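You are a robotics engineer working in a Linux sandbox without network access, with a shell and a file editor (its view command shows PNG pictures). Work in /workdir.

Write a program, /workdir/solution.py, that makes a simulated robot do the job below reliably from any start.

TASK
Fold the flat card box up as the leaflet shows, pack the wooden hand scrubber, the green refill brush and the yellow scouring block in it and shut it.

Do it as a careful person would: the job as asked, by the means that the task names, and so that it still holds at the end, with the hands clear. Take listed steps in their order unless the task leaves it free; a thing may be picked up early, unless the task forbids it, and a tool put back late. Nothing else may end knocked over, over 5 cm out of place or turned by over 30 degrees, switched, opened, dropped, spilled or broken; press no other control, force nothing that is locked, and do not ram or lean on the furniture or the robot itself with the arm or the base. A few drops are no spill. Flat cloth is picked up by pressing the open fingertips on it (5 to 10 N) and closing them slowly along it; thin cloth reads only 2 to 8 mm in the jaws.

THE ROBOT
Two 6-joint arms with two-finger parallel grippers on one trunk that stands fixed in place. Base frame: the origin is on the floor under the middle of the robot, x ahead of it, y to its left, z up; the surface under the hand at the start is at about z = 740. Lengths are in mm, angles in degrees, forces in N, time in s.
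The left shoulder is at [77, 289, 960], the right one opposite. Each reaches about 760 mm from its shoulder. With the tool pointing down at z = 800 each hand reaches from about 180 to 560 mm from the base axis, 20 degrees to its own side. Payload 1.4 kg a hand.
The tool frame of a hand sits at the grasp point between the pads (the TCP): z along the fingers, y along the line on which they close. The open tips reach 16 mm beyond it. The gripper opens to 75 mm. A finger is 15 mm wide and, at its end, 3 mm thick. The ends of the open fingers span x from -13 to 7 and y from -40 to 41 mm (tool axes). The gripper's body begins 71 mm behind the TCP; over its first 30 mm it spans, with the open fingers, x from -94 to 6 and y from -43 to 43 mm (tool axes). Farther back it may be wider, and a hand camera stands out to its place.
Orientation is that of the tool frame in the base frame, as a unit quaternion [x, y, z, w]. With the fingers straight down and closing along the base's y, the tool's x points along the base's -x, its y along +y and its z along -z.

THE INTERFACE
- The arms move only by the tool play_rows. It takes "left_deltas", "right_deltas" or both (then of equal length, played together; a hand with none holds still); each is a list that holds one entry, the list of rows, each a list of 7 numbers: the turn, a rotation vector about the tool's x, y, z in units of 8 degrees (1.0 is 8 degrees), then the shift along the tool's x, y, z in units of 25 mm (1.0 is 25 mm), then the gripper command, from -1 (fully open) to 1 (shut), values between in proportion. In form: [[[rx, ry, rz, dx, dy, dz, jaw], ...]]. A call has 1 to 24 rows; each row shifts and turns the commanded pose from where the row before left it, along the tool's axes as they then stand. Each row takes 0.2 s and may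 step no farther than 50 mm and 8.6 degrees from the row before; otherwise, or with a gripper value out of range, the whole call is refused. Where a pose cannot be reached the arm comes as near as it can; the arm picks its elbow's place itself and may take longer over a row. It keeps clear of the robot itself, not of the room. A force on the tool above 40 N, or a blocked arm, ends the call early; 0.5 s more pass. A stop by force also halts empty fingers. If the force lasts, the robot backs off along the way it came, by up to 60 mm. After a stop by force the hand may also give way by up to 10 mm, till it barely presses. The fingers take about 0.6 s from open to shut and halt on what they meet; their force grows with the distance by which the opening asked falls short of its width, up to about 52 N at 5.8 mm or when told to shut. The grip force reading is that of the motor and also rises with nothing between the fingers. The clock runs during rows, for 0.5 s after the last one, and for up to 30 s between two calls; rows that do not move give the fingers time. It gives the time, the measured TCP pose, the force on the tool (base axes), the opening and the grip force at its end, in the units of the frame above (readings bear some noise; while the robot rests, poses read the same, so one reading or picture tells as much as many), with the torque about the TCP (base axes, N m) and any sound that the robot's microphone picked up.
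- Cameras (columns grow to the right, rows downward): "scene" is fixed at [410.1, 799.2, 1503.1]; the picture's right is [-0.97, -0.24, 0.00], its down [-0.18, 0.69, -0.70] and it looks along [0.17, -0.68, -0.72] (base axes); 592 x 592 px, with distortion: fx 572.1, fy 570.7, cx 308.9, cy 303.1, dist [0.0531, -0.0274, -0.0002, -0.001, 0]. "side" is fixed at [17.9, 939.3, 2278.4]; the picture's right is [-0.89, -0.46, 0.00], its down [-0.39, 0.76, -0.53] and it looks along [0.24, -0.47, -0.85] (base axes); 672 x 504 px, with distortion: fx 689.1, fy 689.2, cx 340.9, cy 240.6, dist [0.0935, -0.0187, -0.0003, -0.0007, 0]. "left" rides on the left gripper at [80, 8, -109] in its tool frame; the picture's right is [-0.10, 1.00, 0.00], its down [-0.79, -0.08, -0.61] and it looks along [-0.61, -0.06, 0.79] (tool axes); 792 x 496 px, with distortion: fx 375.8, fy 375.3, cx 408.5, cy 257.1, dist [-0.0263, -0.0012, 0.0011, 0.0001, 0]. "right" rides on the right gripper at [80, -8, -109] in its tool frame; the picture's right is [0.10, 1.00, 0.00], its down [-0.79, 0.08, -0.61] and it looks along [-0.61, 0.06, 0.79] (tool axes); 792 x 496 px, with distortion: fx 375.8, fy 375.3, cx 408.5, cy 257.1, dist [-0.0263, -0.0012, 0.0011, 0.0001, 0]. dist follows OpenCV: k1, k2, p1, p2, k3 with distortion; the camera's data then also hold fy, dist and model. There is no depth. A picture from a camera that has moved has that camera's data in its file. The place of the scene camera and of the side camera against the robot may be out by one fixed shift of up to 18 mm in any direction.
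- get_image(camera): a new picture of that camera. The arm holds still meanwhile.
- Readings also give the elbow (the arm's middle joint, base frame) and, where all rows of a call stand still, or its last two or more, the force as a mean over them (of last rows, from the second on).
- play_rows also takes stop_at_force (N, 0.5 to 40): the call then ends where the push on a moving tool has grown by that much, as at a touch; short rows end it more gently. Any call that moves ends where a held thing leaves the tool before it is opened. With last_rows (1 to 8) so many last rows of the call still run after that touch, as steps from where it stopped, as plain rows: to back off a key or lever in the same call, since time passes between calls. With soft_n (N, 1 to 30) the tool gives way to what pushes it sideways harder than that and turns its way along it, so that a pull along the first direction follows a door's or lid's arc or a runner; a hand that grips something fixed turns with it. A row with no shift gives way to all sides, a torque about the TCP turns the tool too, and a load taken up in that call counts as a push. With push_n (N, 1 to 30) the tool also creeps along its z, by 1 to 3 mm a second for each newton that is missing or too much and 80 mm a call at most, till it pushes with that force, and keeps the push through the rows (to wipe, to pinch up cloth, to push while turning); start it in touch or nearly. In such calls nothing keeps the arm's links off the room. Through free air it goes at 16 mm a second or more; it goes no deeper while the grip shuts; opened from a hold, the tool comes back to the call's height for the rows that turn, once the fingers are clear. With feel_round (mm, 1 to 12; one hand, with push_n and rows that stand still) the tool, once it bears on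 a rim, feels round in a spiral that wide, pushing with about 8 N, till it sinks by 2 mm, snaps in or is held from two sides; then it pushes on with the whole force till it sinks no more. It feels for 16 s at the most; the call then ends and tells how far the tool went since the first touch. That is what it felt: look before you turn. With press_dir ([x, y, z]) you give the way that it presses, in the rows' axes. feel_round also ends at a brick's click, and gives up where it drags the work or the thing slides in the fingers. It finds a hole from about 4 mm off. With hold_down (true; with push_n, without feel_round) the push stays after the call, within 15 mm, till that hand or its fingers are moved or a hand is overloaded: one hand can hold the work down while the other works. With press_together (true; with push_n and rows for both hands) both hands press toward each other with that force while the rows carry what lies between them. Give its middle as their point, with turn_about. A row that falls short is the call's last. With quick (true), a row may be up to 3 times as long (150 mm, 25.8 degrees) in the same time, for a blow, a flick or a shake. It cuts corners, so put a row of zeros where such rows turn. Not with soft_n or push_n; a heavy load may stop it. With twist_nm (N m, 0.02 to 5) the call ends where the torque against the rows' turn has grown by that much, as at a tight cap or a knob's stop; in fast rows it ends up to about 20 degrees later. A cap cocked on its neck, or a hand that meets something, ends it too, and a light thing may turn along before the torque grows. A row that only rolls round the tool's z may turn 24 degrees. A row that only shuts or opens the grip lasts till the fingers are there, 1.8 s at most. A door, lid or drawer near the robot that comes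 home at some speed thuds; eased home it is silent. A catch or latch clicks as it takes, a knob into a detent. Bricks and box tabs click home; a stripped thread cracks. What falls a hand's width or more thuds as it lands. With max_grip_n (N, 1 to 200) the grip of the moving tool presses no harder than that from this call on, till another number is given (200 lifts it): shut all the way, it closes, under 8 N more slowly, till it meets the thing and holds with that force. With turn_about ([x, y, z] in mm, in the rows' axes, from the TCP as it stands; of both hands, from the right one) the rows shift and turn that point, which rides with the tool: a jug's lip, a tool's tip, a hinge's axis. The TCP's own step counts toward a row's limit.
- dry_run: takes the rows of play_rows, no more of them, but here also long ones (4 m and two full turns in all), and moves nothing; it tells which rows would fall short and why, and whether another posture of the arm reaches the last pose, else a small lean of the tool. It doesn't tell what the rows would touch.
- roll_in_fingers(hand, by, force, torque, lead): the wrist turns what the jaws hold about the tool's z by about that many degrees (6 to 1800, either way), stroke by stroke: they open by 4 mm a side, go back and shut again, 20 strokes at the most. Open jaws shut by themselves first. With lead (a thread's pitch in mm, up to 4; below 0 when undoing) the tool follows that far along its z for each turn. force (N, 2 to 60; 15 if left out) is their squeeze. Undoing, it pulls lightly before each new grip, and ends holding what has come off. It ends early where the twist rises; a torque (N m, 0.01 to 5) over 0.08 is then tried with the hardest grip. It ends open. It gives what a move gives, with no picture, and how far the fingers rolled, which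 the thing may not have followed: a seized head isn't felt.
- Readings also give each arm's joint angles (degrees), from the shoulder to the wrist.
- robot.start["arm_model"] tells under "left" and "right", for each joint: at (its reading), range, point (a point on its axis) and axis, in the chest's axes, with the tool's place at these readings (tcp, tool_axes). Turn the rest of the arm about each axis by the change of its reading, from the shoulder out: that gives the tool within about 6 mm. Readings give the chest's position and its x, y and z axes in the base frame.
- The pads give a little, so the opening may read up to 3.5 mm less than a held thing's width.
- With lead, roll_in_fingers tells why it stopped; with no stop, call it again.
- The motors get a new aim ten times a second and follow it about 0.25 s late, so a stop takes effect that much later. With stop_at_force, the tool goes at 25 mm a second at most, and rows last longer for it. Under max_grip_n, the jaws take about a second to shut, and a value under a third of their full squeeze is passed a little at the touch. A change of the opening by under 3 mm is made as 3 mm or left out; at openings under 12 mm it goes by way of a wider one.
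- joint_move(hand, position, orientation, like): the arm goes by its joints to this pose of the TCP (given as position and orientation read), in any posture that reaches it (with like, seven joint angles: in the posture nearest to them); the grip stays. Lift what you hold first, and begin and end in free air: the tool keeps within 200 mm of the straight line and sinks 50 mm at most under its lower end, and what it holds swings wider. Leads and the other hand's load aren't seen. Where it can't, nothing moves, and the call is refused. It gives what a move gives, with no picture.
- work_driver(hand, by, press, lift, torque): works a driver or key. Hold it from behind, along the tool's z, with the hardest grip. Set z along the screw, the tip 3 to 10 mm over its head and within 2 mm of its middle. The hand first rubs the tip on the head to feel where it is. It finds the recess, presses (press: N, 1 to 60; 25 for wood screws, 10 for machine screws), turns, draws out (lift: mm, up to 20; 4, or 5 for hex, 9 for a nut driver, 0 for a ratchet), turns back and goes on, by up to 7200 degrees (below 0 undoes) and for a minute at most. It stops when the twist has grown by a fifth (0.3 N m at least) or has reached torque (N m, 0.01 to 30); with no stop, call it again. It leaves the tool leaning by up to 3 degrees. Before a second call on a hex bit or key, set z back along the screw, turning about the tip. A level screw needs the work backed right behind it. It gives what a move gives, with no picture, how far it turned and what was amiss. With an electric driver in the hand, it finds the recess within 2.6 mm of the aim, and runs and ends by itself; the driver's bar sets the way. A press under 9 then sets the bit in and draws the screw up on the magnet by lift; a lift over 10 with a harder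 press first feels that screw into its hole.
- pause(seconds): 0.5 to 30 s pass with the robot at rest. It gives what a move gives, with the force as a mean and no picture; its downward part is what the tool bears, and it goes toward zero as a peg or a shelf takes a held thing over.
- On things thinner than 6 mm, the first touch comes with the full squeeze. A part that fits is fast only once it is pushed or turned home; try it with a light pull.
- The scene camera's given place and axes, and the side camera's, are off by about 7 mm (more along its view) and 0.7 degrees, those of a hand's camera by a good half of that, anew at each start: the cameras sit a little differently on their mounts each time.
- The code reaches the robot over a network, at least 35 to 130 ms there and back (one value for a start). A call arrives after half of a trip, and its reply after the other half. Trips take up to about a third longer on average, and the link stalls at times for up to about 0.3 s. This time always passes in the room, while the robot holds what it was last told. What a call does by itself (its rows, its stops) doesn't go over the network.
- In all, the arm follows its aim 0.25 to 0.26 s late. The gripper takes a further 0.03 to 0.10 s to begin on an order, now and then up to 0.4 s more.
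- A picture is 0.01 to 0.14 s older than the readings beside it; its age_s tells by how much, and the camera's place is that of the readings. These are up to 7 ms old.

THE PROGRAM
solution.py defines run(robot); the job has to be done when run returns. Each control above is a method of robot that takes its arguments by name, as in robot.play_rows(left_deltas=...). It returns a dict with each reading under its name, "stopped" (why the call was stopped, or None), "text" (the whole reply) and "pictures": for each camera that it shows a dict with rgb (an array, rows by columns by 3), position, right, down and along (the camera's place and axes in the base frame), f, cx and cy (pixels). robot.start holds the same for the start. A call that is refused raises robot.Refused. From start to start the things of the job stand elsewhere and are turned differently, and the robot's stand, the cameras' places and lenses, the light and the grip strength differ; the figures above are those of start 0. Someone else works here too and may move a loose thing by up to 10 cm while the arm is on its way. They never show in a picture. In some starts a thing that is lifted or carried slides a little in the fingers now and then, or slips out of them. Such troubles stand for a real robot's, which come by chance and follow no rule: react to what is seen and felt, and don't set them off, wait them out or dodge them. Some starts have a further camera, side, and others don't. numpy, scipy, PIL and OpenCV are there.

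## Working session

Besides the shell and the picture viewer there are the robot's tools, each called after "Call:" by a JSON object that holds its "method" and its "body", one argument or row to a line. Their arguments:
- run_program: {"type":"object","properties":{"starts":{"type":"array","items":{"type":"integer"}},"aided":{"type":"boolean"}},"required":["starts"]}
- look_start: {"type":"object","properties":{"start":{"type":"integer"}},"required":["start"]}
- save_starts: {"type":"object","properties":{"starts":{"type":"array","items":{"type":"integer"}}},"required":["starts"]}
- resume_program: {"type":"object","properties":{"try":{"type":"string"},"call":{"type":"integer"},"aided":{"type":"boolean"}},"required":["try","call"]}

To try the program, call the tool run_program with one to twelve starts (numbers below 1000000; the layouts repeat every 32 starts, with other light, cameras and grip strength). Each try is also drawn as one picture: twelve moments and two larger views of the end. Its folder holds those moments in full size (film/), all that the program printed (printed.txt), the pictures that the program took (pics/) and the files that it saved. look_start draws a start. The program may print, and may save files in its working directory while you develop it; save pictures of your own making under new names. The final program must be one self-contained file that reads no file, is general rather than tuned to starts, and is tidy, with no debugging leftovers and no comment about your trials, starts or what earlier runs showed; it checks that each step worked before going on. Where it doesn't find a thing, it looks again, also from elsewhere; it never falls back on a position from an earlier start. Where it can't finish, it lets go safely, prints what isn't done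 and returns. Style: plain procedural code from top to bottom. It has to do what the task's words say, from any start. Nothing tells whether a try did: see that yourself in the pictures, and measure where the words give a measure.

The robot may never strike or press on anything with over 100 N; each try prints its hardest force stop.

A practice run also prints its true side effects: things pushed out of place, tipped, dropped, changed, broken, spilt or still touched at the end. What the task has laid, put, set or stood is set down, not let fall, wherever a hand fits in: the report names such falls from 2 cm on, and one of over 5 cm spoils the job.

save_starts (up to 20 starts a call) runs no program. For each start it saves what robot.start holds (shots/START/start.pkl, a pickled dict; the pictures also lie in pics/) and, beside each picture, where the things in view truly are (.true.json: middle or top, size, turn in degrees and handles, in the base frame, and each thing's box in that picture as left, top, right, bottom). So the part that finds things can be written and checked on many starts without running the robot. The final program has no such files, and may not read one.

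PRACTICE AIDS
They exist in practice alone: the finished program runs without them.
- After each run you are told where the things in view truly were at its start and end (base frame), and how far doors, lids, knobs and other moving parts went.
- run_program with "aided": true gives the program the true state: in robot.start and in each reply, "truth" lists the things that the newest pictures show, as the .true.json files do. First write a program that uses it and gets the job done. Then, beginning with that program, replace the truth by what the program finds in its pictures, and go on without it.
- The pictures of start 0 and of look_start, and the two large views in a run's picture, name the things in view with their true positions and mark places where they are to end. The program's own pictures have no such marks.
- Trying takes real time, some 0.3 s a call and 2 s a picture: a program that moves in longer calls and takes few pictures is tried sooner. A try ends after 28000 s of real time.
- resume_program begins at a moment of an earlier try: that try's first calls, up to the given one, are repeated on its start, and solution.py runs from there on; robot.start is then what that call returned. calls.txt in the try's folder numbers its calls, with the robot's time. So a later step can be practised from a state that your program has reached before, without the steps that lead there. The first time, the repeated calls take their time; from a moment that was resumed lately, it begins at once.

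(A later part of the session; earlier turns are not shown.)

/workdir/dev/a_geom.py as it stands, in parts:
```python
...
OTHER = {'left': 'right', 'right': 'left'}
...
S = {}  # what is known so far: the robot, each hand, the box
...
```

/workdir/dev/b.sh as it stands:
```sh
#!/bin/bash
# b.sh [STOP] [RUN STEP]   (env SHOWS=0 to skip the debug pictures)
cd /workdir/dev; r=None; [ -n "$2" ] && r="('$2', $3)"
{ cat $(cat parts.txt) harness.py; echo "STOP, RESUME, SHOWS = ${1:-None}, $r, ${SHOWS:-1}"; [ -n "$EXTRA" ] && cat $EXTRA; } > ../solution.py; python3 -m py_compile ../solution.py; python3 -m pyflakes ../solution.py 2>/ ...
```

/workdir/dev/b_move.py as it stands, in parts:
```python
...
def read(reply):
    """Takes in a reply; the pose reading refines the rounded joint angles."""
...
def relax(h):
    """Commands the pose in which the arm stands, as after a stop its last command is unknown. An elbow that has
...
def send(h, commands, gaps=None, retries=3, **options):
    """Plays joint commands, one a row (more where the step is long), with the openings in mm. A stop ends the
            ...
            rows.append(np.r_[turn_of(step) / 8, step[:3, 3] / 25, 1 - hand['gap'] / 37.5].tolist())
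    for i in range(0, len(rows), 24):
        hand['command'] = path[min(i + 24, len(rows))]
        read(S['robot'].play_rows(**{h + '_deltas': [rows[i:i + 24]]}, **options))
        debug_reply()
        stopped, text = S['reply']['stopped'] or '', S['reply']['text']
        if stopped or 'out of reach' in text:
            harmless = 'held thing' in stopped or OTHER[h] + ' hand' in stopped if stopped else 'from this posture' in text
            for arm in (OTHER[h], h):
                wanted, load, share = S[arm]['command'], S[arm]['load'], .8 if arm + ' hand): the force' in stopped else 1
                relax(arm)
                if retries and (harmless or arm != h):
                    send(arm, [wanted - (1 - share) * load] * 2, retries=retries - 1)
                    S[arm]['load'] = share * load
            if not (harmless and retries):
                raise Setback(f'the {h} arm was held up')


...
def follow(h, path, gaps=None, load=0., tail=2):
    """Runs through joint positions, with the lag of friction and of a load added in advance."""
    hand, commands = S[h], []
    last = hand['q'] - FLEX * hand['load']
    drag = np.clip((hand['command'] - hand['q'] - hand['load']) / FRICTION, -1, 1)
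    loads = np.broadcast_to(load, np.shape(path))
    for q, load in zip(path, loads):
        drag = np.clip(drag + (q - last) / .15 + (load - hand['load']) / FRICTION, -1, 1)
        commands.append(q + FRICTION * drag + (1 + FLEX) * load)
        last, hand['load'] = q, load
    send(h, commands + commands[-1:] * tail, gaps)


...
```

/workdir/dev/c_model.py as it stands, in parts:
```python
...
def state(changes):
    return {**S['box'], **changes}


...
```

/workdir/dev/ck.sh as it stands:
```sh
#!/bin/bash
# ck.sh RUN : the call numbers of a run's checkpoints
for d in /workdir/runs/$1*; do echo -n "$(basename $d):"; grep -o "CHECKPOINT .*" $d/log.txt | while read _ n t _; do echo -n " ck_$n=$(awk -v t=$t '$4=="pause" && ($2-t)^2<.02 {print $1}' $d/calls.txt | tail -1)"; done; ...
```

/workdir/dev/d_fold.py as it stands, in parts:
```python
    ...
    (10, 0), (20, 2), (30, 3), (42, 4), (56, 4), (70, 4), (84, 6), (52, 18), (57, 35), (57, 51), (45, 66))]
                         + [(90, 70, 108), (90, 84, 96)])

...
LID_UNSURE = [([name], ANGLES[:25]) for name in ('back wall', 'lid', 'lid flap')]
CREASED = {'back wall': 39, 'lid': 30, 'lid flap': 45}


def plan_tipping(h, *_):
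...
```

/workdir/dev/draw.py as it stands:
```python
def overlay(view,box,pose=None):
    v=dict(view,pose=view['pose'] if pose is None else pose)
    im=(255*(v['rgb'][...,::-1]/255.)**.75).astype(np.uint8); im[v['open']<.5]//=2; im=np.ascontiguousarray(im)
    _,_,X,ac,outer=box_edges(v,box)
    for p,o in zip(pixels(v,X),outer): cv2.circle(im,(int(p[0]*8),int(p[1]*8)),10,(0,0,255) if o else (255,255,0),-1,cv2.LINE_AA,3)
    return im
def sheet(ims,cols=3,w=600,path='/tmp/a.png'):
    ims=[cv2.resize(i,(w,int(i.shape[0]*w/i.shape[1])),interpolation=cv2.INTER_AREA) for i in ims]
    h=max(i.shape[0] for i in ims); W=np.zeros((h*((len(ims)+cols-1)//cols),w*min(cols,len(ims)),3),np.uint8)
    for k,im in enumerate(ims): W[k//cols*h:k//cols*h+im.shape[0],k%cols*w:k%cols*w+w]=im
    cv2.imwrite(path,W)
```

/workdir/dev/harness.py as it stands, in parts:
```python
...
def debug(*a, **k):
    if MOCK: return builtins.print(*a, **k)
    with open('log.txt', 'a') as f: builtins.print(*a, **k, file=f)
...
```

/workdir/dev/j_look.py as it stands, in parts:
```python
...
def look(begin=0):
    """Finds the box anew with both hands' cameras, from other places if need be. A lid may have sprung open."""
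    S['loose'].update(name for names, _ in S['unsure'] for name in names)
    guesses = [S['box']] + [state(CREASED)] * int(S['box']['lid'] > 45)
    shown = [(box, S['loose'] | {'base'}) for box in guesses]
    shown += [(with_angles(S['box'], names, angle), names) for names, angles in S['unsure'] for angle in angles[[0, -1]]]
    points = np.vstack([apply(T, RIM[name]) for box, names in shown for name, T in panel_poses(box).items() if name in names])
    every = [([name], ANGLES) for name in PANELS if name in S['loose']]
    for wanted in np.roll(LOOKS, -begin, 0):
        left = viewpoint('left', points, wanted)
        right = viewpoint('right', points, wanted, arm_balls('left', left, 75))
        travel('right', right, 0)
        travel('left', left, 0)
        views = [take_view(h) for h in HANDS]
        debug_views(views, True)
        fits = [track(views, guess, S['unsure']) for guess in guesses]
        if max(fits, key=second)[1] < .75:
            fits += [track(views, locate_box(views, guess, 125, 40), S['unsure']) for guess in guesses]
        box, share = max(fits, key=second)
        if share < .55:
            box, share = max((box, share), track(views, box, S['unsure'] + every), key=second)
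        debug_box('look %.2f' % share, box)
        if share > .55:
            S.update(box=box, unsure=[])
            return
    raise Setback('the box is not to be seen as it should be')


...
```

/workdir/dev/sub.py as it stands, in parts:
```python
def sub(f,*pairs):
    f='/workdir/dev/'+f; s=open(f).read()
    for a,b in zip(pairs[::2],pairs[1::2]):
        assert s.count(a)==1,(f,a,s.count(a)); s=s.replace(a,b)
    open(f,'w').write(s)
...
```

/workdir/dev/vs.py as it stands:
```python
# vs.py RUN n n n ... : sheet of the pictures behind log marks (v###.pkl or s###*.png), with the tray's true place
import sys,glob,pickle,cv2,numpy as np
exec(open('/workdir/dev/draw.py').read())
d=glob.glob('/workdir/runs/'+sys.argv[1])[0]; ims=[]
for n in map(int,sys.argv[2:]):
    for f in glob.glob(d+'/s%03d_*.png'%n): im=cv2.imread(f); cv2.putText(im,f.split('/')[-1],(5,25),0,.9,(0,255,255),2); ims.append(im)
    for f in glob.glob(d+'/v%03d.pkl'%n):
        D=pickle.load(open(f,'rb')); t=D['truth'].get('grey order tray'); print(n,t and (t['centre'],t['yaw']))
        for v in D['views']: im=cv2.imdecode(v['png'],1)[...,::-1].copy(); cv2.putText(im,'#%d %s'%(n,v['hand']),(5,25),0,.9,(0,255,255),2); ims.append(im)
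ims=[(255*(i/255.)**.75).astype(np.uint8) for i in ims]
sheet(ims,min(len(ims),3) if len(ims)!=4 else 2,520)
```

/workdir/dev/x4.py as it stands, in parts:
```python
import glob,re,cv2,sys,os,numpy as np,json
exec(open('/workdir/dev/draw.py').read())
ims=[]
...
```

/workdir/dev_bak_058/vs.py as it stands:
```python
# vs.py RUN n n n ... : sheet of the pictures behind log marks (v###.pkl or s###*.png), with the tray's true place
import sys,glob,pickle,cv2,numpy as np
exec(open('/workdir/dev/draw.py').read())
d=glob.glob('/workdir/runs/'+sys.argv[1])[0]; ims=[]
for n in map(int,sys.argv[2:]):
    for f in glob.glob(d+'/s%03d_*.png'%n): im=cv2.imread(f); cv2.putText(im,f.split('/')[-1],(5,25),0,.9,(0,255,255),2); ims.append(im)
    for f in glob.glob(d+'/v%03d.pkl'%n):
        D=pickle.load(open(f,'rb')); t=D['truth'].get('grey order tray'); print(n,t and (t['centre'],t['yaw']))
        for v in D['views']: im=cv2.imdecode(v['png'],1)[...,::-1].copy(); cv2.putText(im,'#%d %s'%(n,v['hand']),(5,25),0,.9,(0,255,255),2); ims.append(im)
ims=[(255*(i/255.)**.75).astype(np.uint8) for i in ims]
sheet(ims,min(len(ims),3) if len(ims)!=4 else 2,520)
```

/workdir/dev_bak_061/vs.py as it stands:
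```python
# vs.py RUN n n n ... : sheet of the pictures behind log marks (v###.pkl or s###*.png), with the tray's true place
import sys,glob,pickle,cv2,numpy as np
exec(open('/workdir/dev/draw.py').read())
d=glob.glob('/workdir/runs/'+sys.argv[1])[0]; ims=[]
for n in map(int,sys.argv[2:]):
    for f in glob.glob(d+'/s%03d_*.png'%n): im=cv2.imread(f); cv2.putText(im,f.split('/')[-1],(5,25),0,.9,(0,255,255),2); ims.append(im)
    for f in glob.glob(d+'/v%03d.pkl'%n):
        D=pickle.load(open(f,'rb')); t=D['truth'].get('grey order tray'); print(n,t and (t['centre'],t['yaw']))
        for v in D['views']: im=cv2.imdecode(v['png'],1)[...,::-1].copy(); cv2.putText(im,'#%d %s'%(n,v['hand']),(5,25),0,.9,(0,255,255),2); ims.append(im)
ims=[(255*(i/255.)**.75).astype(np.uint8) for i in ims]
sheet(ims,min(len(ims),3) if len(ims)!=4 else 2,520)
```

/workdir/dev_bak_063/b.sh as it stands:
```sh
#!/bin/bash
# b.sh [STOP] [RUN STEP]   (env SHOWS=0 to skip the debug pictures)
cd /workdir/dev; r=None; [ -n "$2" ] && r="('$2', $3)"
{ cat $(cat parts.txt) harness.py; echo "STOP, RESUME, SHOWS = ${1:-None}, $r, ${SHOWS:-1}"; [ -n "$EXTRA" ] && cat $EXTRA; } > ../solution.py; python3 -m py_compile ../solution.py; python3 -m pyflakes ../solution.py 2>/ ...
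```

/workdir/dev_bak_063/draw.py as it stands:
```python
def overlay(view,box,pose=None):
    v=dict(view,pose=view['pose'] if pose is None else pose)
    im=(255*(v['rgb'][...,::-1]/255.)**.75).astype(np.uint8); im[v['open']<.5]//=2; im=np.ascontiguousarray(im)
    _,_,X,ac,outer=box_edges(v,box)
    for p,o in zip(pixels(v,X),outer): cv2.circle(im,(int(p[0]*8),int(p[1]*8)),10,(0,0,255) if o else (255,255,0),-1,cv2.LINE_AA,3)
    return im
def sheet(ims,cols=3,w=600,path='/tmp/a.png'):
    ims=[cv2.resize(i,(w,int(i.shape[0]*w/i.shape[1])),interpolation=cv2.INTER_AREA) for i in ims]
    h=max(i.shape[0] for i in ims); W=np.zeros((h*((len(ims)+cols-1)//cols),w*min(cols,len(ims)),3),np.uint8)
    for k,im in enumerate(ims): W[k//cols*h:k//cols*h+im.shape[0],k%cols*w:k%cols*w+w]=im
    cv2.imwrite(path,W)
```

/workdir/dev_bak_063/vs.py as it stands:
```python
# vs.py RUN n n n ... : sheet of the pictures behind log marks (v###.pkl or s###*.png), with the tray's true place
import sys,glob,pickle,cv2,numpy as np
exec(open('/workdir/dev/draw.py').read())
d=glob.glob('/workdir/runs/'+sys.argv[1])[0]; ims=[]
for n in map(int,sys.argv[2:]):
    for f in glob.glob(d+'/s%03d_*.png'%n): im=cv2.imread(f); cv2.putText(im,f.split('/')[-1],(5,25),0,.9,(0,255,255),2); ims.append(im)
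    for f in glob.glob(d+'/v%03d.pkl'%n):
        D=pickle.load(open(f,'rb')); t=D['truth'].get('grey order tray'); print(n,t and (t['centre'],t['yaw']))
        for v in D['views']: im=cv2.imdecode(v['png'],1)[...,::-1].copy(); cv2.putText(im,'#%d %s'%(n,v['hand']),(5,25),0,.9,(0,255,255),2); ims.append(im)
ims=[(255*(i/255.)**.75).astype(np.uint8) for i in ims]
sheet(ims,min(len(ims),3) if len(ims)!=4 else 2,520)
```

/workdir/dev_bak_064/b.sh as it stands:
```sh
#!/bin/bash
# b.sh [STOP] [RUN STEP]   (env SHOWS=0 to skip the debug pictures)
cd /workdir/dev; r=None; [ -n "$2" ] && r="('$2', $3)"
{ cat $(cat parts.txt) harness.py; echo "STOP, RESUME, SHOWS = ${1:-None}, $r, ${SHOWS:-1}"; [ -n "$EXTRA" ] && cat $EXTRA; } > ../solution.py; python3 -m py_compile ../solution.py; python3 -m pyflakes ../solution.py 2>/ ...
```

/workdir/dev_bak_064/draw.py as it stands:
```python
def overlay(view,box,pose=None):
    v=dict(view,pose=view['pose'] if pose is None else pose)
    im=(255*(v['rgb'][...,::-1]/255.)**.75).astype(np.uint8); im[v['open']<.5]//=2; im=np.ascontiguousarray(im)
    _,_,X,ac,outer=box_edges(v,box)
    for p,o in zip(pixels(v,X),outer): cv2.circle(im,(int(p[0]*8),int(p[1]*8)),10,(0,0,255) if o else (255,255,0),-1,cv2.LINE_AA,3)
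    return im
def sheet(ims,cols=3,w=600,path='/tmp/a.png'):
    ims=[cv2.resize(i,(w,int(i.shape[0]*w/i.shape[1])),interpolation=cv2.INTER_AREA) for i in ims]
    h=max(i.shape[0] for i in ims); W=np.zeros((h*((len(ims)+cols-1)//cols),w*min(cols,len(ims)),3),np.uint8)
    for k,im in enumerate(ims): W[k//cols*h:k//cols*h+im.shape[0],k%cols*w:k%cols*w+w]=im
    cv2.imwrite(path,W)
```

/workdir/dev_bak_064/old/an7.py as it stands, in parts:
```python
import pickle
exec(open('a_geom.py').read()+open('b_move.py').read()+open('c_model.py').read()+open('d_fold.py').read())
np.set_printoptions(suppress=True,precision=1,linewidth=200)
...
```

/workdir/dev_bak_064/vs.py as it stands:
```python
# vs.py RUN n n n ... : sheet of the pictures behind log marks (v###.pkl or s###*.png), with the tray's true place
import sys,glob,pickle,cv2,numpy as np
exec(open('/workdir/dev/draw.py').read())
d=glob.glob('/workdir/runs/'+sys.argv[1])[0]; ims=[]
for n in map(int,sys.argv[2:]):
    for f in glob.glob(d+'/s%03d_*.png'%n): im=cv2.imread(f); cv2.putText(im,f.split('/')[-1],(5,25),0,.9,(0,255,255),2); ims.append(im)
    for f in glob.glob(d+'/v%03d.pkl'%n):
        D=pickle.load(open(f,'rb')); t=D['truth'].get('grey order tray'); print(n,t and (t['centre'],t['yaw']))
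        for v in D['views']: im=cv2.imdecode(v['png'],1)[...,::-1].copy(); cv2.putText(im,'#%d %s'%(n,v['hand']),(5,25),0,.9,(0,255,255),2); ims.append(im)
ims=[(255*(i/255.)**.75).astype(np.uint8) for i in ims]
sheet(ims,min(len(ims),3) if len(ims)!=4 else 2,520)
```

View /tmp/a.png

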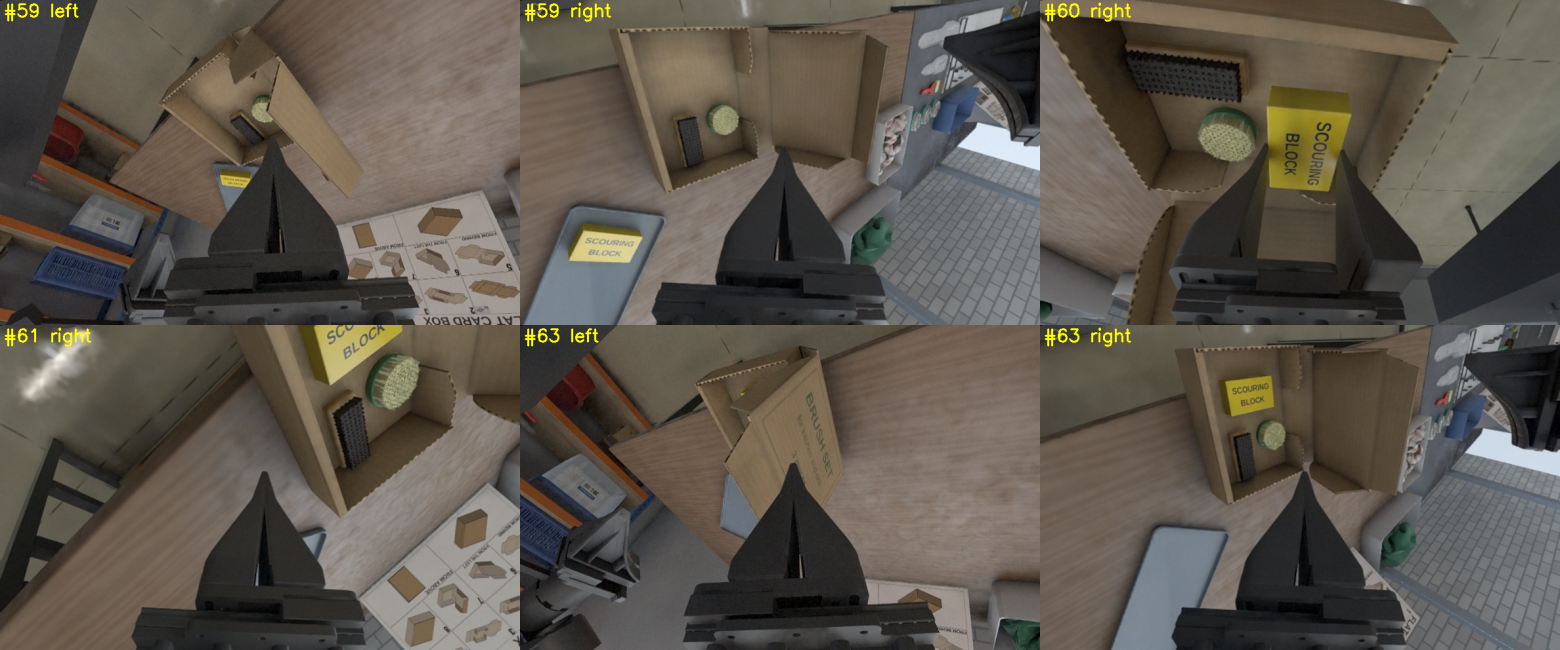

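```bash
cd /workdir; grep -v "^  place\|cal view" runs/065_start110/log.txt | sed 's/ \[[-0-9. Nr]*\]\( \[[-0-9. Nr]*\]\)\{3,\}/ ../' | cut -c1-200 | sed -n '/CHECKPOINT 5/,$p' | grep -v "^spot\|k[234]\.[0-9][0-9] " | head -120
```

```text
CHECKPOINT 5 1011.8 real 1456 cpu 67 ['236600', '230920']
  in place left lid wing -2.98
  route ..
  carry left left side [30.   0.4 19.2  0.7] 4 -0.03
  #37 glance left 85/95 at 390 108 -35 err [-2.9 -3.6  1.   0.6]
 ..    led tip [-98.   33.7  72. ] F [-2. -3.  4.]
  #38 look 0.89 at 296 133 -99 err [-3.4  0.3  0.3  0.5] LS=90 RS=90 LF=84(90) RF=86(90) LB=90 RB=90(87) FW=90 WT=84(80) IW=96(99) BW=36
== left lid wing 167 left [   8.5   -2.9    0.7 -207.4   37.6   -7. ] -0.87
  #39 glance right 55/68 at 301 132 -99 err [ 1.  -0.8  0.6  0.5]
    holds tip [ 15.6 168.9   5.5] F [ 4.  2. 26.]
  #40 glance left 38/52 at 302 130 -99 err [ 2.3 -2.8  1.   0.4]
    table tip [-141.9  211.4    1.2] F [ 1. -2.  8.]
    bears tip [-135.9  209.9    2.5] F [-12.   1.  -0.]
    pried tip [-154.7  206.3   33.3] F [ 0. -8. -0.]
    table tip [-142.2  203.5    3.5] F [ 1. -4.  7.]
    bears tip [-129.1  204.4    4.3] F [-5.  7. -0.]
 ..    over tip [-61.9 205.   14.3] F [-1. -2.  5.]
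  #41 look 0.80 at 298 135 -100 err [-2.2  2.   0.3  0.1] LS=90 RS=90 LF=84(90) RF=86 LB=90 RB=90(87) FW=90 WT=84(81) IW=96(99) BW=36 LW=89
== right lid wing 167 right [ 12.    7.2  -0.9 200.9  32.9   5.2] -0.66
  #42 glance left 33/80 at 300 133 -100 err [-0.   0.5 -0.1  0. ]
    holds tip [-11.6 176.3   7.6] F [-6. -6. 27.]
  #43 glance right 47/52 at 298 131 -100 err [-4.   0.2  0.4  0.3]
    table tip [143.3 200.3  -1. ] F [-2.  3.  9.]
    bears tip [138.5 196.7  -1. ] F [17. -7.  2.]
    pried tip [156.8 199.3  24.7] F [-4.  5. -1.]
    table tip [144.8 199.3  -1.8] F [ 2. -0.  8.]
    bears tip [128.  197.1  -0.9] F [ 6. -5.  1.]
 ..    over tip [ 59.9 201.1   7.3] F [-1.  2.  3.]
  #44 look 0.92 at 298 129 -99 err [-3.7 -1.6  0.6 -0.3] LS=90 RS=90 LF=84(90) RF=86(90) LB=90 RB=90(87) FW=90 WT=84(81) IW=96 BW=35 LW=92 RW=93
CHECKPOINT 6 1236.9 real 1771 cpu 78 ['236600', '230936']
  in place base -15.85
  route ..
  carry left left side [30.   0.2 18.3  0.6] 4 -0.02
  #45 glance left 76/88 at 299 129 -100 err [-3.4 -1.2  0.6 -0.3]
 ..    led tip [-96.   30.8  70.3] F [3. 0. 1.]
  #46 look 0.89 at 389 113 -8 err [-2.7 -0.6  0.2 -0.3] LS=90 RS=90 LF=84(90) RF=86(90) LB=90 RB=90 FW=90 WT=84(81) IW=96 BW=33 LW=87 RW=96
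== base 0 left left side [30.  -0.2 -0.1 -0.5] -0.49
  #47 glance left 45/46 at 390 112 -7 err [-1.3 -1.6  0.6 -0.7]
 [0N 2.0] [1N 2.0]    led tip [-97.4   1.8  31.8] F [-4.  2.  3.]
  #48 look 0.85 at 389 112 -7 err [-1.9 -1.9  0.3] LS=90 RS=90 LF=84(90) RF=86 LB=90 RB=90 FW=90 WT=84(81) IW=96 BW=33 LW=86 RW=95
CHECKPOINT 7 1343.9 real 1923 cpu 91 ['236600', '230952']
== lid flap 0 left [18.  -3.  30.1  0.9] -0.56
  #49 glance right 60/90 at 390 113 -7 err [-0.7 -1.1  0.9]
    holds tip [23.2  4.9  6.1] F [-1. -4. 24.]
  #50 glance left 97/114 at 392 111 -8 err [ 1.6 -2.9 -0.7]
 ..    led tip [  6.6 152.1 189.6] F [-6.  1. -1.]
  #51 look 0.75 at 391 121 -7 err [ 0.5  6.4 -0.1] LS=90 RS=90 LF=84(90) RF=86(90) LB=90 RB=90 FW=90 WT=84(81) IW=96 BW=33 LID=33(22) FL=42(46) LW=88 RW=91(93)
CHECKPOINT 8 1416.5 real 2053 cpu 96 ['236600', '230952']
== pack yellow scouring block right [-14.8   5.6 -64.3  13.7   0. ] -0.18
  glance at yellow scouring block 0.98 [3.9 9.4] -0.4450034234846705
    down -3.2 gap 71.2 tip [ 217.  -210.9    5.6] F [0. 1. 6.]
    grip 45.8 tip [ 214.5 -212.3    4.5] F [-5. -2.  3.]
  #52 glance right 25/34 at 389 119 -6 err [-1.3  3.1  1.4]
    down -0.4 gap 45.5 tip [-43.1   8.2   7.3] F [-2. -4.  6.]
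    packed 0.98 tip [-37.9  10.5  77. ] F [ 3.  7. -0.]
== pack green refill brush right [-21.8  -0.7  -6.3  64.   -0. ] -0.08
  glance at green refill brush 0.91 [ 3.4 -0.1] 44.44501438218769
    down -4.3 gap 75.0 tip [ 145.4 -256.     2.1] F [0. 0. 5.]
    grip 47.2 tip [ 145.4 -254.     2.1] F [-1. -1.  5.]
  #53 glance right 24/33 at 392 114 -7 err [ 0.4 -1.4  0.3]
    down -0.4 gap 47.2 tip [24.5 31.1  5. ] F [-0.  0.  6.]
    packed 0.91 tip [23.7 30.8 67.9] F [ 1. -0. -1.]
== pack wooden hand scrubber right [-13.8   0.7 -19.3  50.9  -0. ] -0.03
  glance at wooden hand scrubber 0.94 [3.8 7.9] 0.11852962881687144
    down -3.2 gap 58.0 tip [  66.6 -274.7    2.4] F [-1.  0.  7.]
    grip 31.5 tip [  64.1 -275.8    2.3] F [-1.  1.  6.]
  #54 glance right 32/53 at 383 117 -6 err [-7.6  0.4  1.2]
    down -0.2 gap 31.5 tip [ 32.  -20.7   4.4] F [-1.  1.  5.]
    packed 0.95 tip [ 31.8 -22.6  71.9] F [-2. -3. -1.]
CHECKPOINT 9 1553.0 real 2233 cpu 102 ['236600', '231232']
== lid 0 left [-6.5  0.9  0.4] [  0.    0.1   0.1 -29.8] -0.49
  #55 glance right 52/64 at 383 118 -7 err [-7.5  1.7  0.7]
    holds tip [ -5.9 -91.1   1.5] F [-0. -4. 21.]
  #56 glance left 51/70 at 382 118 -8 err [-9.1  1.3 -0.3]
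 [k0.3 0.1N] [k0.7 0.0N] [k1.0 0.5N] [k1.3 1.0N] [k1.7 1.9N] [k2.0 2.9N]    lid tip [-0.5 29.8 80.9] F [0. 1. 6.]
    k5.00 7.4N back [  1.3 -10.9  -2.2] tip [ -1.8 -63.8  75. ] F [  0. -13.  12.]
 [k5.4 4.4N] [k5.6 4.5N] [k5.8 5.0N] [k6.0 6.0N]    lid tip [-2.8 25.3 60.2] F [-2.  2. 13.]
  #57 look 0.91 at 387 116 -6 err [-1.6 -0.8  0.2] LS=90 RS=90 LF=84(90) RF=86(90) LB=90 RB=90 FW=90 WT=84(81) IW=96 BW=49 LID=54 FL=33(36) LW=89 RW=94
== lid 0 left [-1.7  0.2 -0. ] [ -0.1   0.1  -0.1 -30.1] -0.46
  #58 glance right 56/70 at 380 120 -5 err [-7.8  3.6  0.6]
    holds tip [-12.2 -91.8   0.4] F [-3. -5. 22.]
  #59 glance left 81/93 at 387 116 -5 err [-1.7 -1.2  0.8]
 [k0.3 0.0N] [k0.7 0.2N] [k1.0 1.4N] [k1.3 2.9N] [k1.7 4.3N] [k2.0 2.5N]    lid tip [-2.7 31.9 76.3] F [-0. -1. -2.]
    k5.00 7.3N back [  0.7 -10.6  -2. ] tip [ -0.6 -67.5  65.1] F [  1. -11.   9.]
 [k5.4 4.5N] [k5.6 4.5N] [k5.8 4.9N] [k6.0 5.9N]    lid tip [-0.5 31.  60.2] F [ 1.  4. 12.]
  #60 look 0.91 at 386 121 -4 err [-2.2 -0.3  0.1] LS=90 RS=90 LF=84(90) RF=86(90) LB=90 RB=90 FW=90 WT=84(81) IW=96 BW=51 LID=52 FL=37 LW=88 RW=93(90)
== lid 0 left [-1.   0.3  0.6] [  0.1   0.3   0.  -30. ] -0.46
  #61 glance right 54/69 at 379 125 -4 err [-8.7  3.1  0.7]
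    holds tip [ -5.4 -90.7   0.8] F [-2. -5. 22.]
  #62 glance left 78/93 at 384 123 -4 err [-3.5  1.3  0.2]
 [k0.3 0.0N] [k0.7 0.2N] [k1.0 5.5N] [k1.3 4.5N] [k1.7 3.5N] [k2.0 2.3N]    lid tip [-1.6 32.1 77.5] F [ 4. -1. -0.]
    k5.00 7.3N back [ 0.4 -9.4 -1.6] tip [ -2.5 -69.3  64.3] F [ -2. -12.   8.]
 [k5.4 4.4N] [k5.6 4.4N] [k5.8 4.8N] [k6.0 5.7N]    lid tip [-1.  31.2 59.9] F [-0.  3. 12.]
  #63 look 0.92 at 385 129 -4 err [-2.6 -0.6  0.4] LS=90 RS=90 LF=84(90) RF=86 LB=90 RB=90 FW=90 WT=84(81) IW=96 BW=50 LID=52 FL=36 LW=88 RW=92(89)
  in place lid -0.47
  route ..
  carry left left side [30.   9.4 19.4 -0.4] 2 -0.03
  #64 glance left 38/39 at 385 130 -4 err [-2.5  0.4  0.2]
 [0N 2.0] [1N 2.0]    led tip [-97.9  -9.7  31.7] F [-1.  1.  2.]
  #65 look 0.90 at 408 90 -16 err [-1.5  1.   0.3] LS=90 RS=90 LF=84(90) RF=86(90) LB=90 RB=90 FW=90 WT=84(81) IW=96 BW=50 LID=53 FL=34 LW=88 RW=92(89)
== lid 0 left [-11.    0.5   1.2] [  0.1   0.4   0.1 -30.2] -0.53
  #66 glance right 50/67 at 404 91 -16 err [-6.3  2.1  0.4]
    holds tip [ -4.2 -90.3   0.7] F [-1. -5. 22.]
  #67 glance left 59/90 at 409 89 -16 err [-1.3  0.   0.6]
 [k0.3 0.0N] [k0.7 0.0N] [k1.0 0.6N] [k1.3 1.8N] [k1.7 3.3N] [k2.0 2.1N]    lid tip [-1.9 31.5 76.8] F [ 4.  0. -0.]
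    k5.00 9.4N back [  0.8 -11.3  -1. ] tip [ -3.  -69.9  64.7] F [  1. -13.  10.]
 [k5.4 5.0N] [k5.6 5.2N] [k5.8 5.9N] [k6.0 7.0N]    lid tip [-0.6 31.8 61.4] F [ 1.  5. 15.]
  #68 look 0.93 at 411 93 -14 err [-1.7 -1.6  0.2] LS=90 RS=90 LF=84(90) RF=86(90) LB=90 RB=90 FW=90 WT=84 IW=96 BW=51 LID=53 FL=37 LW=90 RW=92(89)
== lid 0 left [-9.4  0.2  1.4] [  0.    0.1  -0.1 -29.6] -0.51
  #69 glance right 47/68 at 407 97 -14 err [-5.8  2.   0.4]
    holds tip [ -4.6 -89.9   0.4] F [-1. -4. 22.]
  #70 glance left 68/90 at 410 96 -14 err [-2.3  0.8  0.1]
 [k0.3 0.0N] [k0.7 0.0N] [k1.0 0.7N] [k1.3 1.9N] [k1.7 3.7N] [k2.0 2.9N]    lid tip [-1.4 31.2 78.2] F [4. 1. 1.]
    k5.00 5.6N back [ 0.5 -7.6 -0.8] tip [ -1.5 -67.   61.4] F [ -3. -12.   6.]
 [k5.4 4.8N] [k5.6 5.0N] [k5.8 5.7N] [k6.0 6.7N]    lid tip [-1.9 30.9 61.2] F [-0.  3. 12.]
  #71 look 0.93 at 413 101 -13 err [-2.  -0.7  0.4] LS=90 RS=90 LF=84(90) RF=86(90) LB=90 RB=90 FW=90 WT=84 IW=96 BW=50 LID=55 FL=37 LW=89 RW=90
== lid 0 left [-9.3  0.2  0.9] [  0.1   0.2  -0.  -30.1] -0.52
  #72 glance right 47/67 at 407 105 -13 err [-7.7  4.   0.7]
    holds tip [  9.4 -90.2   0.2] F [-1. -5. 22.]
  #73 glance left 70/92 at 412 102 -13 err [-2.4  0.2  0.5]
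```

```bash
cd /workdir; grep -v "^  place\|cal view" runs/065_start110/log.txt | cut -c1-200 | sed -n '/CHECKPOINT 9/,/#57/p;/#73/,$p' | grep -v "^spot" | awk 'NR<22 || !/k[234]\.[0-9][0-9] /' | head -60; cd dev; python3 vs.py 065_start110 55 56 57
```

```text
CHECKPOINT 9 1553.0 real 2233 cpu 102 ['236600', '231232']
== lid 0 left [-6.5  0.9  0.4] [  0.    0.1   0.1 -29.8] -0.49
  #55 glance right 52/64 at 383 118 -7 err [-7.5  1.7  0.7]
    holds tip [ -5.9 -91.1   1.5] F [-0. -4. 21.]
  #56 glance left 51/70 at 382 118 -8 err [-9.1  1.3 -0.3]
 [k0.3 0.1N] [k0.7 0.0N] [k1.0 0.5N] [k1.3 1.0N] [k1.7 1.9N] [k2.0 2.9N]    lid tip [-0.5 29.8 80.9] F [0. 1. 6.]
    k2.25 0.1N back [ 0.1 -1.1 -2. ] tip [  0.1 -80.6 110.5] F [3. 2. 0.]
    k2.50 0.5N back [ 0.1 -1.2 -1.4] tip [  0.1 -76.3 106.8] F [ 5.  2. -0.]
    k2.75 0.7N back [ 0.1 -1.1 -1. ] tip [  0.5 -73.6 102.8] F [ 4.  1. -0.]
    k3.00 0.8N back [-0.  -1.2 -0.8] tip [  0.7 -70.2 100.3] F [-1. -4. -1.]
    k3.25 0.9N back [-0.2 -1.1 -0.5] tip [  0.8 -67.6  97.7] F [4. 1. 1.]
    k3.50 1.5N back [-0.2 -1.5 -0.1] tip [  0.5 -67.6  94.3] F [ 0. -3.  2.]
    k3.75 2.4N back [-0.2 -2.2  0.3] tip [ -0.5 -66.6  90.4] F [ 1. -3. -0.]
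    k4.00 3.6N back [ 0.  -3.6  0.4] tip [ -0.8 -63.   88.2] F [-3. -7.  2.]
    k4.25 4.2N back [ 0.3 -4.6  0.3] tip [ -1.1 -63.3  80.8] F [ 3. -3.  3.]
    k4.50 5.0N back [ 0.5 -6.   0.1] tip [ -1.7 -63.1  76.8] F [ 1. -8.  7.]
    k4.75 6.0N back [ 0.9 -8.1 -0.7] tip [ -1.8 -63.3  76. ] F [ -0. -10.   9.]
    k5.00 7.4N back [  1.3 -10.9  -2.2] tip [ -1.8 -63.8  75. ] F [  0. -13.  12.]
 [k5.4 4.4N] [k5.6 4.5N] [k5.8 5.0N] [k6.0 6.0N]    lid tip [-2.8 25.3 60.2] F [-2.  2. 13.]
  #57 look 0.91 at 387 116 -6 err [-1.6 -0.8  0.2] LS=90 RS=90 LF=84(90) RF=86(90) LB=90 RB=90 FW=90 WT=84(81) IW=96 BW=49 LID=54 FL=33(36) LW=89 RW=94
  #73 glance left 70/92 at 412 102 -13 err [-2.4  0.2  0.5]
 [k0.3 0.1N] [k0.7 0.2N] [k1.0 0.5N] [k1.3 1.8N] [k1.7 3.0N] [k2.0 1.9N]    lid tip [-1.6 31.3 77.1] F [ 4.  1. -0.]
    k5.00 5.0N back [ 1.1 -6.5 -0.7] tip [ -1.3 -64.6  61.6] F [ 0. -6.  6.]
 [k5.4 4.7N] [k5.6 4.9N] [k5.8 5.5N] [k6.0 6.6N]    lid tip [-2.4 28.9 61.2] F [-0.  2. 13.]
  #74 look 0.79 at 414 103 -12 err [-1.8 -2.8  0.1] LS=90 RS=90 LF=84(90) RF=86 LB=90 RB=90 FW=90 WT=84 IW=96 BW=50 LID=95(54) FL=95(38) LW=89 RW=90
  in place lid -0.45
  route [413.6 102.8 -12.1] [370 110  -8] [-0.4  0.2  1.2] [86. 86. 86. 87. 91. 88. 85. 82. 78. 75. 71. 68.]
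  carry left left side [30.  30.6 12.2 -0.9] 2 -0.05
  #75 glance left 37/39 at 413 106 -12 err [-1.9  0.1  0.3]
 [1N 2.2] [1N 2.0]    led tip [-95.2 -30.   33. ] F [2. 1. 4.]
  #76 look 0.65 at 368 104 -9 err [-3.5 -1.4  0.2] LS=90 RS=90 LF=84(90) RF=86 LB=90 RB=90 FW=90 WT=84 IW=96 BW=50 LID=99(53) FL=93(38) LW=89 RW=90
== lid 0 left [-0.   0.6 -0. ] [  0.3   0.2  -0.1 -30.2] -0.44
  #77 glance right 42/68 at 360 107 -8 err [-12.    1.1   0.6]
    holds tip [ -7.6 -91.7  -0.4] F [-2. -4. 24.]
  #78 glance left 19/69 at 355 106 -7 err [-16.9   0.1   1.9]
PRINT the box has moved
  #79 look 0.57 at 370 105 -9 err [-2.1 -0.9  0.3] LS=90 RS=90 LF=84(90) RF=86 LB=90 RB=90 FW=90 WT=84 IW=96 BW=48(50) LID=97(53) FL=95(38) LW=90 RW=90
== lid 0 left [ 0.   0.5 -0.1] [  0.1   0.5   0.1 -30. ] -0.44
  #80 glance right 44/76 at 364 107 -9 err [-7.4  2.1  0.2]
    holds tip [-10.1 -91.1  -0.4] F [-2. -2. 20.]
  #81 glance left 30/91 at 368 103 -8 err [-3.6 -2.2  1.2]
 [k0.3 3.9N] [k0.7 7.4N] [k1.0 7.8N] [k1.3 9.0N] [k1.7 9.0N] [k2.0 9.0N]    lid tip [ 1.  43.6 85.8] F [-2. 12. 16.]
PRINT the lid does not go down
  #82 look 0.90 at 373 99 -10 err [-1.4 -2.1  0.3] LS=90 RS=90 LF=84(90) RF=86(90) LB=90 RB=90 FW=90 WT=84 IW=96 BW=52 LID=52 FL=42(39) LW=81 RW=91
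== lid 0 left [-2.4  0.8 -0. ] [ -0.1   0.2   0.1 -29.7] -0.46
  #83 glance right 52/68 at 368 103 -10 err [-6.1  1.5  0.4]
    holds tip [ -5.8 -90.    1. ] F [ 1. -3. 23.]
  #84 glance left 61/90 at 371 102 -10 err [-3.1  0.9  0.5]
 [k0.3 0.7N] [k0.7 1.2N] [k1.0 7.8N] [k1.3 9.0N] [k1.7 9.0N] [k2.0 9.0N]    lid tip [ 1.  29.2 87.9] F [ 1.  5. 13.]
PRINT the lid does not go down
  #85 look 0.81 at 374 96 -10 err [0.3 0.9 0.2] LS=90 RS=90 LF=84(90) RF=86(90) LB=90 RB=90 FW=90 WT=84 IW=96 BW=49 LID=56(54) FL=38 LW=85(67) RW=90(93)
== lid 0 left [-1.9  0.1 -0. ] [  0.1   0.3  -0.1 -30. ] -0.46
  #86 glance right 51/68 at 368 97 -9 err [-6.6  2.1  0.5]
    holds tip [ -2.9 -90.1   1.1] F [-1. -2. 21.]
  #87 glance left 68/89 at 372 94 -9 err [-2.5 -1.7  0.9]
 [k0.3 0.2N] [k0.7 0.3N] [k1.0 3.8N] [k1.3 6.0N] [k1.7 8.5N] [k2.0 8.5N]    lid tip [ 0.1 28.2 77.8] F [-1. -1.  8.]
PRINT the lid does not go down
  #88 look 0.77 at 375 89 -9 err [-0.6  1.  -0. ] LS=90 RS=90 LF=84(90) RF=86(90) LB=90 RB=90 FW=90 WT=84 IW=96 BW=51 LID=55 FL=38 LW=84(53) RW=90
PRINT the lid could not be folded. Not done: shutting the lid
55 ([529.0, -142.0, 746.0], -73.0)
56 None
57 None
```

View /tmp/a.png

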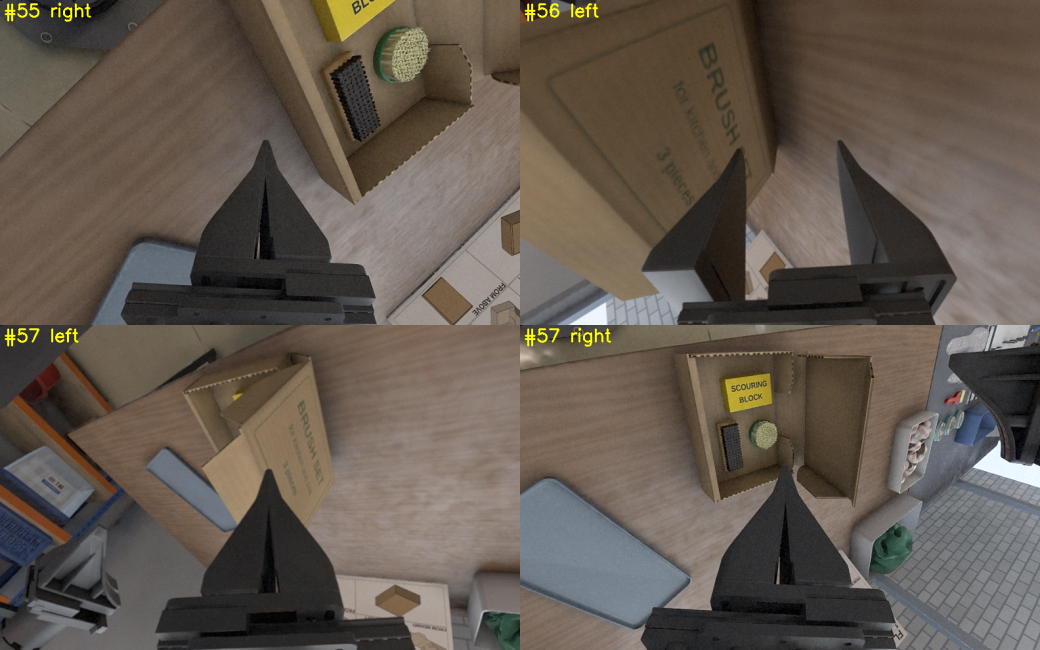

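```bash
cd /workdir; cp -r dev dev_bak_065; cd dev; cat sub.py; cat > ed.py <<'E'
from sub import *
sub('b_move.py', """            for arm in (OTHER[h], h):
                wanted, load, share = S[arm]['command'], S[arm]['load'], .8 if arm + ' hand): the force' in stopped else 1
                relax(arm)
                if retries and (harmless or arm != h):
                    send(arm, [wanted - (1 - share) * load] * 2, retries=retries - 1)
                    S[arm]['load'] = share * load
""", """            before = [(arm, S[arm]['command'], S[arm]['load']) for arm in (OTHER[h], h)]
            for arm, _, _ in before:
                relax(arm)
            for arm, wanted, load in before:
                share = .8 if arm + ' hand): the force' in stopped else 1
                if retries and (harmless or arm != h):
                    send(arm, [wanted - (1 - share) * load] * 2, retries=retries - 1)
                    S[arm]['load'] = share * load
""")
sub('b_move.py', """    hand, commands = S[h], []
    last =""", """    hand, commands = S[h], []
    if not hand['load'].any() and np.abs(hand['command'] - hand['q']).max() > 5:
        debug('  RESYNC', h, hand['command'] - hand['q'])
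        relax(h)
    last =""")
sub('d_fold.py', "+ [(90, 70, 108), (90, 84, 96)])", "+ [(90, 70, 108), (90, 84, 96), (0, 0, 0), (4, 8, 0), (16, 8, 0)])")
sub('j_look.py', "[state(CREASED)] * int", "[state(SPRUNG)] * int")
sub('d_fold.py', "CREASED = {'back wall': 39, 'lid': 30, 'lid flap': 45}\n", "CREASED = {'back wall': 39, 'lid': 30, 'lid flap': 45}\nSPRUNG = {'back wall': 50, 'lid': 53, 'lid flap': 42}  # open again, after having been pressed down\n")
E
python3 ed.py; ./ck.sh 065_start110; ./ck.sh 065_start101; ls ../runs/065_start101/pics | wc -l; awk '$4=="get_image" && $2>1490 && $2<1560' ../runs/065_start101/calls.txt; ls ../runs/065_start101/pics | tail -90 | head -40 | tr '\n' ' '
```

```text
def sub(f,*pairs):
    f='/workdir/dev/'+f; s=open(f).read()
    for a,b in zip(pairs[::2],pairs[1::2]):
        assert s.count(a)==1,(f,a,s.count(a)); s=s.replace(a,b)
    open(f,'w').write(s)
def cut(f,a,b,new):
    f='/workdir/dev/'+f; s=open(f).read(); i=s.index(a); j=s.index(b,i) if b else len(s)
    open(f,'w').write(s[:i]+new+s[j:])
065_start110: ck_0=49 ck_1=240 ck_2=407 ck_3=426 ck_4=529 ck_5=584 ck_6=719 ck_7=773 ck_8=814 ck_9=890
065_start101: ck_0=50 ck_1=227 ck_2=385 ck_3=420 ck_4=523 ck_5=576 ck_6=722 ck_7=769 ck_8=808 ck_9=925
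332
850 1510.6 s get_image
860 1524.2 s get_image
862 1528.8 s get_image
864 1532.8 s get_image
877 1557.2 s get_image
651_left.json 651_left.png 652_right.json 652_right.png 654_right.json 654_right.png 660_left.json 660_left.png 704_left.json 704_left.png 705_right.json 705_right.png 709_left.json 709_left.png 723_left.json 723_left.png 724_right.json 724_right.png 726_left.json 726_left.png 734_right.json 734_right.png 777_left.json 777_left.png 778_right.json 778_right.png 783_left.json 783_left.png 805_left.json 805_left.png 806_right.json 806_right.png 809_left.json 809_left.png 826_left.json 826_left.png 827_right.json 827_right.png 831_right.json 831_right.png 
```

```bash
cd /workdir; ls runs/065_start101/pics | grep png | tail -22 | tr '\n' ' '; cd dev; SHOWS=1 ./b.sh None 065 9; cat > /tmp/sh.py <<'E'
import sys,cv2,numpy as np
exec(open('/workdir/dev/draw.py').read())
ims=[]
for f in sys.argv[1:]:
    im=cv2.imread(f); cv2.putText(im,f.split('/')[-1],(5,25),0,.9,(0,255,255),2); ims.append((255*(im/255.)**.75).astype(np.uint8))
sheet(ims,min(len(ims),3) if len(ims)!=4 else 2,520)
E
cp /tmp/sh.py sh.py
```

```text
870_right.png 873_right.png 891_left.png 892_right.png 894_right.png 897_right.png 911_right.png 921_right.png 923_right.png 925_right.png 938_right.png 946_right.png 954_left.png 955_right.png 957_right.png 959_right.png 961_right.png 964_right.png 977_right.png 986_right.png 990_right.png 997_left.png 
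```

Call:
{"method": "resume_program", "body": {
  "try": "065_start110",
  "call": 890,
  "aided": true
}}

```text
start 110: the program ran to its end; ended at 1682 s after 96 calls; force stops 0; side effects: none; picture: runs/066_start110/film.png
truly, at the start (base frame, mm): flat card box middle [431.0, 197.0, 741.0], turned 25.0 degrees; wooden hand scrubber middle [429.0, -173.0, 754.0], turned -68.0 degrees; flat card box inside top [430.0, 198.0, 743.0], turned 25.0 degrees; green refill brush middle [511.0, -150.0, 754.0], turned 108.0 degrees; yellow scouring block middle [591.0, -121.0, 754.0], turned -75.0 degrees; grey order tray middle [510.0, -147.0, 746.0], turned -72.0 degrees; flat card box left side middle [319.0, 144.0, 741.0], turned to -0.0 degrees (shut 90.0, open 0.0); flat card box left front ear middle [363.0, 51.0, 741.0], turned to -0.0 degrees (shut 90.0, open 0.0); flat card box left back ear middle [276.0, 237.0, 741.0], turned to 0.0 degrees (shut 90.0, open 0.0); flat card box front wall middle [475.0, 103.0, 741.0], turned to -0.0 degrees (shut 90.0, open 0.0); flat card box inner wall middle [500.0, 50.0, 741.0], turned to 0.0 degrees (shut 90.0, open 0.0); flat card box wall top middle [488.0, 77.0, 741.0], turned to -0.0 degrees (shut 90.0, open 0.0); flat card box back wall middle [386.0, 290.0, 741.0], turned to -0.0 degrees (shut 90.0, open 0.0); flat card box left lid wing middle [242.0, 334.0, 741.0], turned to 0.0 degrees (shut 90.0, open 0.0); flat card box lid middle [345.0, 379.0, 741.0], turned to -0.0 degrees (shut 90.0, open 0.0); flat card box right side middle [542.0, 250.0, 741.0], turned to -0.0 degrees (shut 90.0, open 0.0)
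truly, at the end (base frame, mm): flat card box middle [392.0, 111.0, 741.0], turned -7.0 degrees; wooden hand scrubber middle [423.0, 85.0, 753.0], turned -6.0 degrees; flat card box inside top [392.0, 113.0, 743.0], turned -7.0 degrees; green refill brush middle [424.0, 148.0, 753.0], turned 117.0 degrees; yellow scouring block middle [350.0, 134.0, 753.0], turned 85.0 degrees; flat card box left back ear middle [335.0, 192.0, 768.0], turned to 89.5 degrees (shut 90.0, open 0.0); flat card box back wall middle [401.0, 188.0, 768.0], turned to 87.8 degrees (shut 90.0, open 0.0); flat card box right back ear middle [467.0, 176.0, 768.0], turned to 89.5 degrees (shut 90.0, open 0.0); flat card box left lid wing middle [300.0, 127.0, 771.0], turned to 88.2 degrees (shut 90.0, open 0.0); flat card box lid middle [393.0, 118.0, 791.0], turned to 94.9 degrees (shut 90.0, open 0.0); flat card box left side middle [296.0, 123.0, 768.0], turned to 90.8 degrees (shut 90.0, open 0.0)
truly, parts that move: flat card box left side turns from 90 (shut) to 0 (open) degrees: -0 at the start, -0 to 158.2 on the way, 90.8 at the end; flat card box left front ear turns from 90 (shut) to 0 (open) degrees: -0 at the start, -69 to 161.7 on the way, 89.6 at the end; flat card box left back ear turns from 90 (shut) to 0 (open) degrees: 0 at the start, -69 to 163.5 on the way, 89.5 at the end; flat card box front wall turns from 90 (shut) to 0 (open) degrees: -0 at the start, -2.4 to 90.9 on the way, 89.5 at the end; flat card box inner wall turns from 90 (shut) to 0 (open) degrees: 0 at the start, -1.3 to 110.6 on the way, 98.4 at the end; flat card box wall top turns from 90 (shut) to 0 (open) degrees: -0 at the start, -0 to 98.5 on the way, 80.7 at the end; flat card box back wall turns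 from 90 (shut) to 0 (open) degrees: -0 at the start, -1.1 to 90.5 on the way, 87.8 at the end; flat card box left lid wing turns from 90 (shut) to 0 (open) degrees: 0 at the start, 0 to 163.3 on the way, 88.2 at the end
```

```bash
cd /workdir; cut -c1-200 runs/066_start110/log.txt; python3 dev/sh.py runs/066_start110/s*.png
```

```text
== lid 0 left [-6.5  0.9  0.4] [  0.    0.1   0.1 -29.8] -0.49
  #1 glance right 52/64 at 383 118 -7 err [-8.   1.5  0.6]
    holds tip [ -6.1 -91.4   1.2] F [-2. -4. 22.]
  #2 glance left 48/70 at 383 117 -7 err [-8.3  0.9  0.1]
 [k0.3 0.2N] [k0.7 0.5N] [k1.0 0.3N] [k1.3 0.7N] [k1.7 1.4N] [k2.0 2.4N]    lid err [-7.  14.8 -0.2] LF=90 RF=90 WT=81 BW=90 LID=50 RW=93 tip [-1.2 31.4 82. ] F [-1.  0.  5.]
    k2.25 0.5N back [ 0.3 -1.6 -1.9] tip [ -1.3 -80.5 110.3] F [ 2. -0.  3.]
    k2.50 1.4N back [ 0.6 -2.  -1.5] tip [ -0.9 -76.4 105.6] F [-4. -5.  1.]
    k2.75 1.9N back [ 0.6 -1.9 -1. ] tip [ -1.  -74.7 101.7] F [-3. -6.  0.]
    k3.00 2.1N back [ 0.5 -1.6 -0.7] err [-8.4  6.5 -0.5] LF=90 RF=90 WT=81 BW=85 LID=70 FL=60 tip [ -0.2 -71.  100.6] F [-4. -5.  2.]
    k3.25 1.9N back [ 0.5 -1.2 -0.3] tip [  0.5 -69.1  96.5] F [ 2. -1. -0.]
    k3.50 2.8N back [ 0.5 -1.7  0.1] tip [ -0.2 -67.6  92.6] F [-4. -7.  2.]
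    k3.75 3.6N back [ 0.4 -2.4  0.3] tip [ -0.2 -65.4  91.4] F [-2. -6.  1.]
    k4.00 4.4N back [ 0.5 -3.3  0.5] err [-9.5  0.5 -0.5] LF=90 RF=90 WT=81 BW=85 LID=73 FL=82 tip [  0.2 -62.4  88.5] F [ 2. -5.  0.]
    k4.25 4.6N back [ 0.5 -3.7  0.7] tip [ -0.7 -62.7  80.6] F [ 4. -3.  1.]
    k4.50 5.1N back [ 0.7 -4.6  0.4] tip [ -1.3 -62.9  77.1] F [ 1. -7.  7.]
    k4.75 6.0N back [ 0.9 -6.5 -0.5] tip [ -2.2 -64.2  72.5] F [ 0. -9.  6.]
    k5.00 7.3N back [ 0.9 -7.2 -0.9] err [-9.1  6.6 -0.1] LF=90 RF=90 WT=81 BW=90 LID=72 FL=126 tip [ -3.5 -56.3  57.5] F [ 1. -5.  2.]
 [k5.4 4.4N] [k5.6 4.0N] [k5.8 3.6N] [k6.0 3.7N]    lid err [-9.1  6.5 -0.1] WT=81 LID=95 FL=85 tip [-1.  27.8 56.1] F [-1.  0.  5.]
  #8 look 0.91 at 390 110 -7 err [-1.7 -1.2 -0.1] LS=90 RS=90 LF=84(90) RF=86(90) LB=90 RB=90 FW=90 WT=84(81) IW=96 BW=88 LID=95 FL=72(85) LW=88 RW=91
CHECKPOINT 10 1674.9 real 2140 cpu 7 ['128172', '119404']
```

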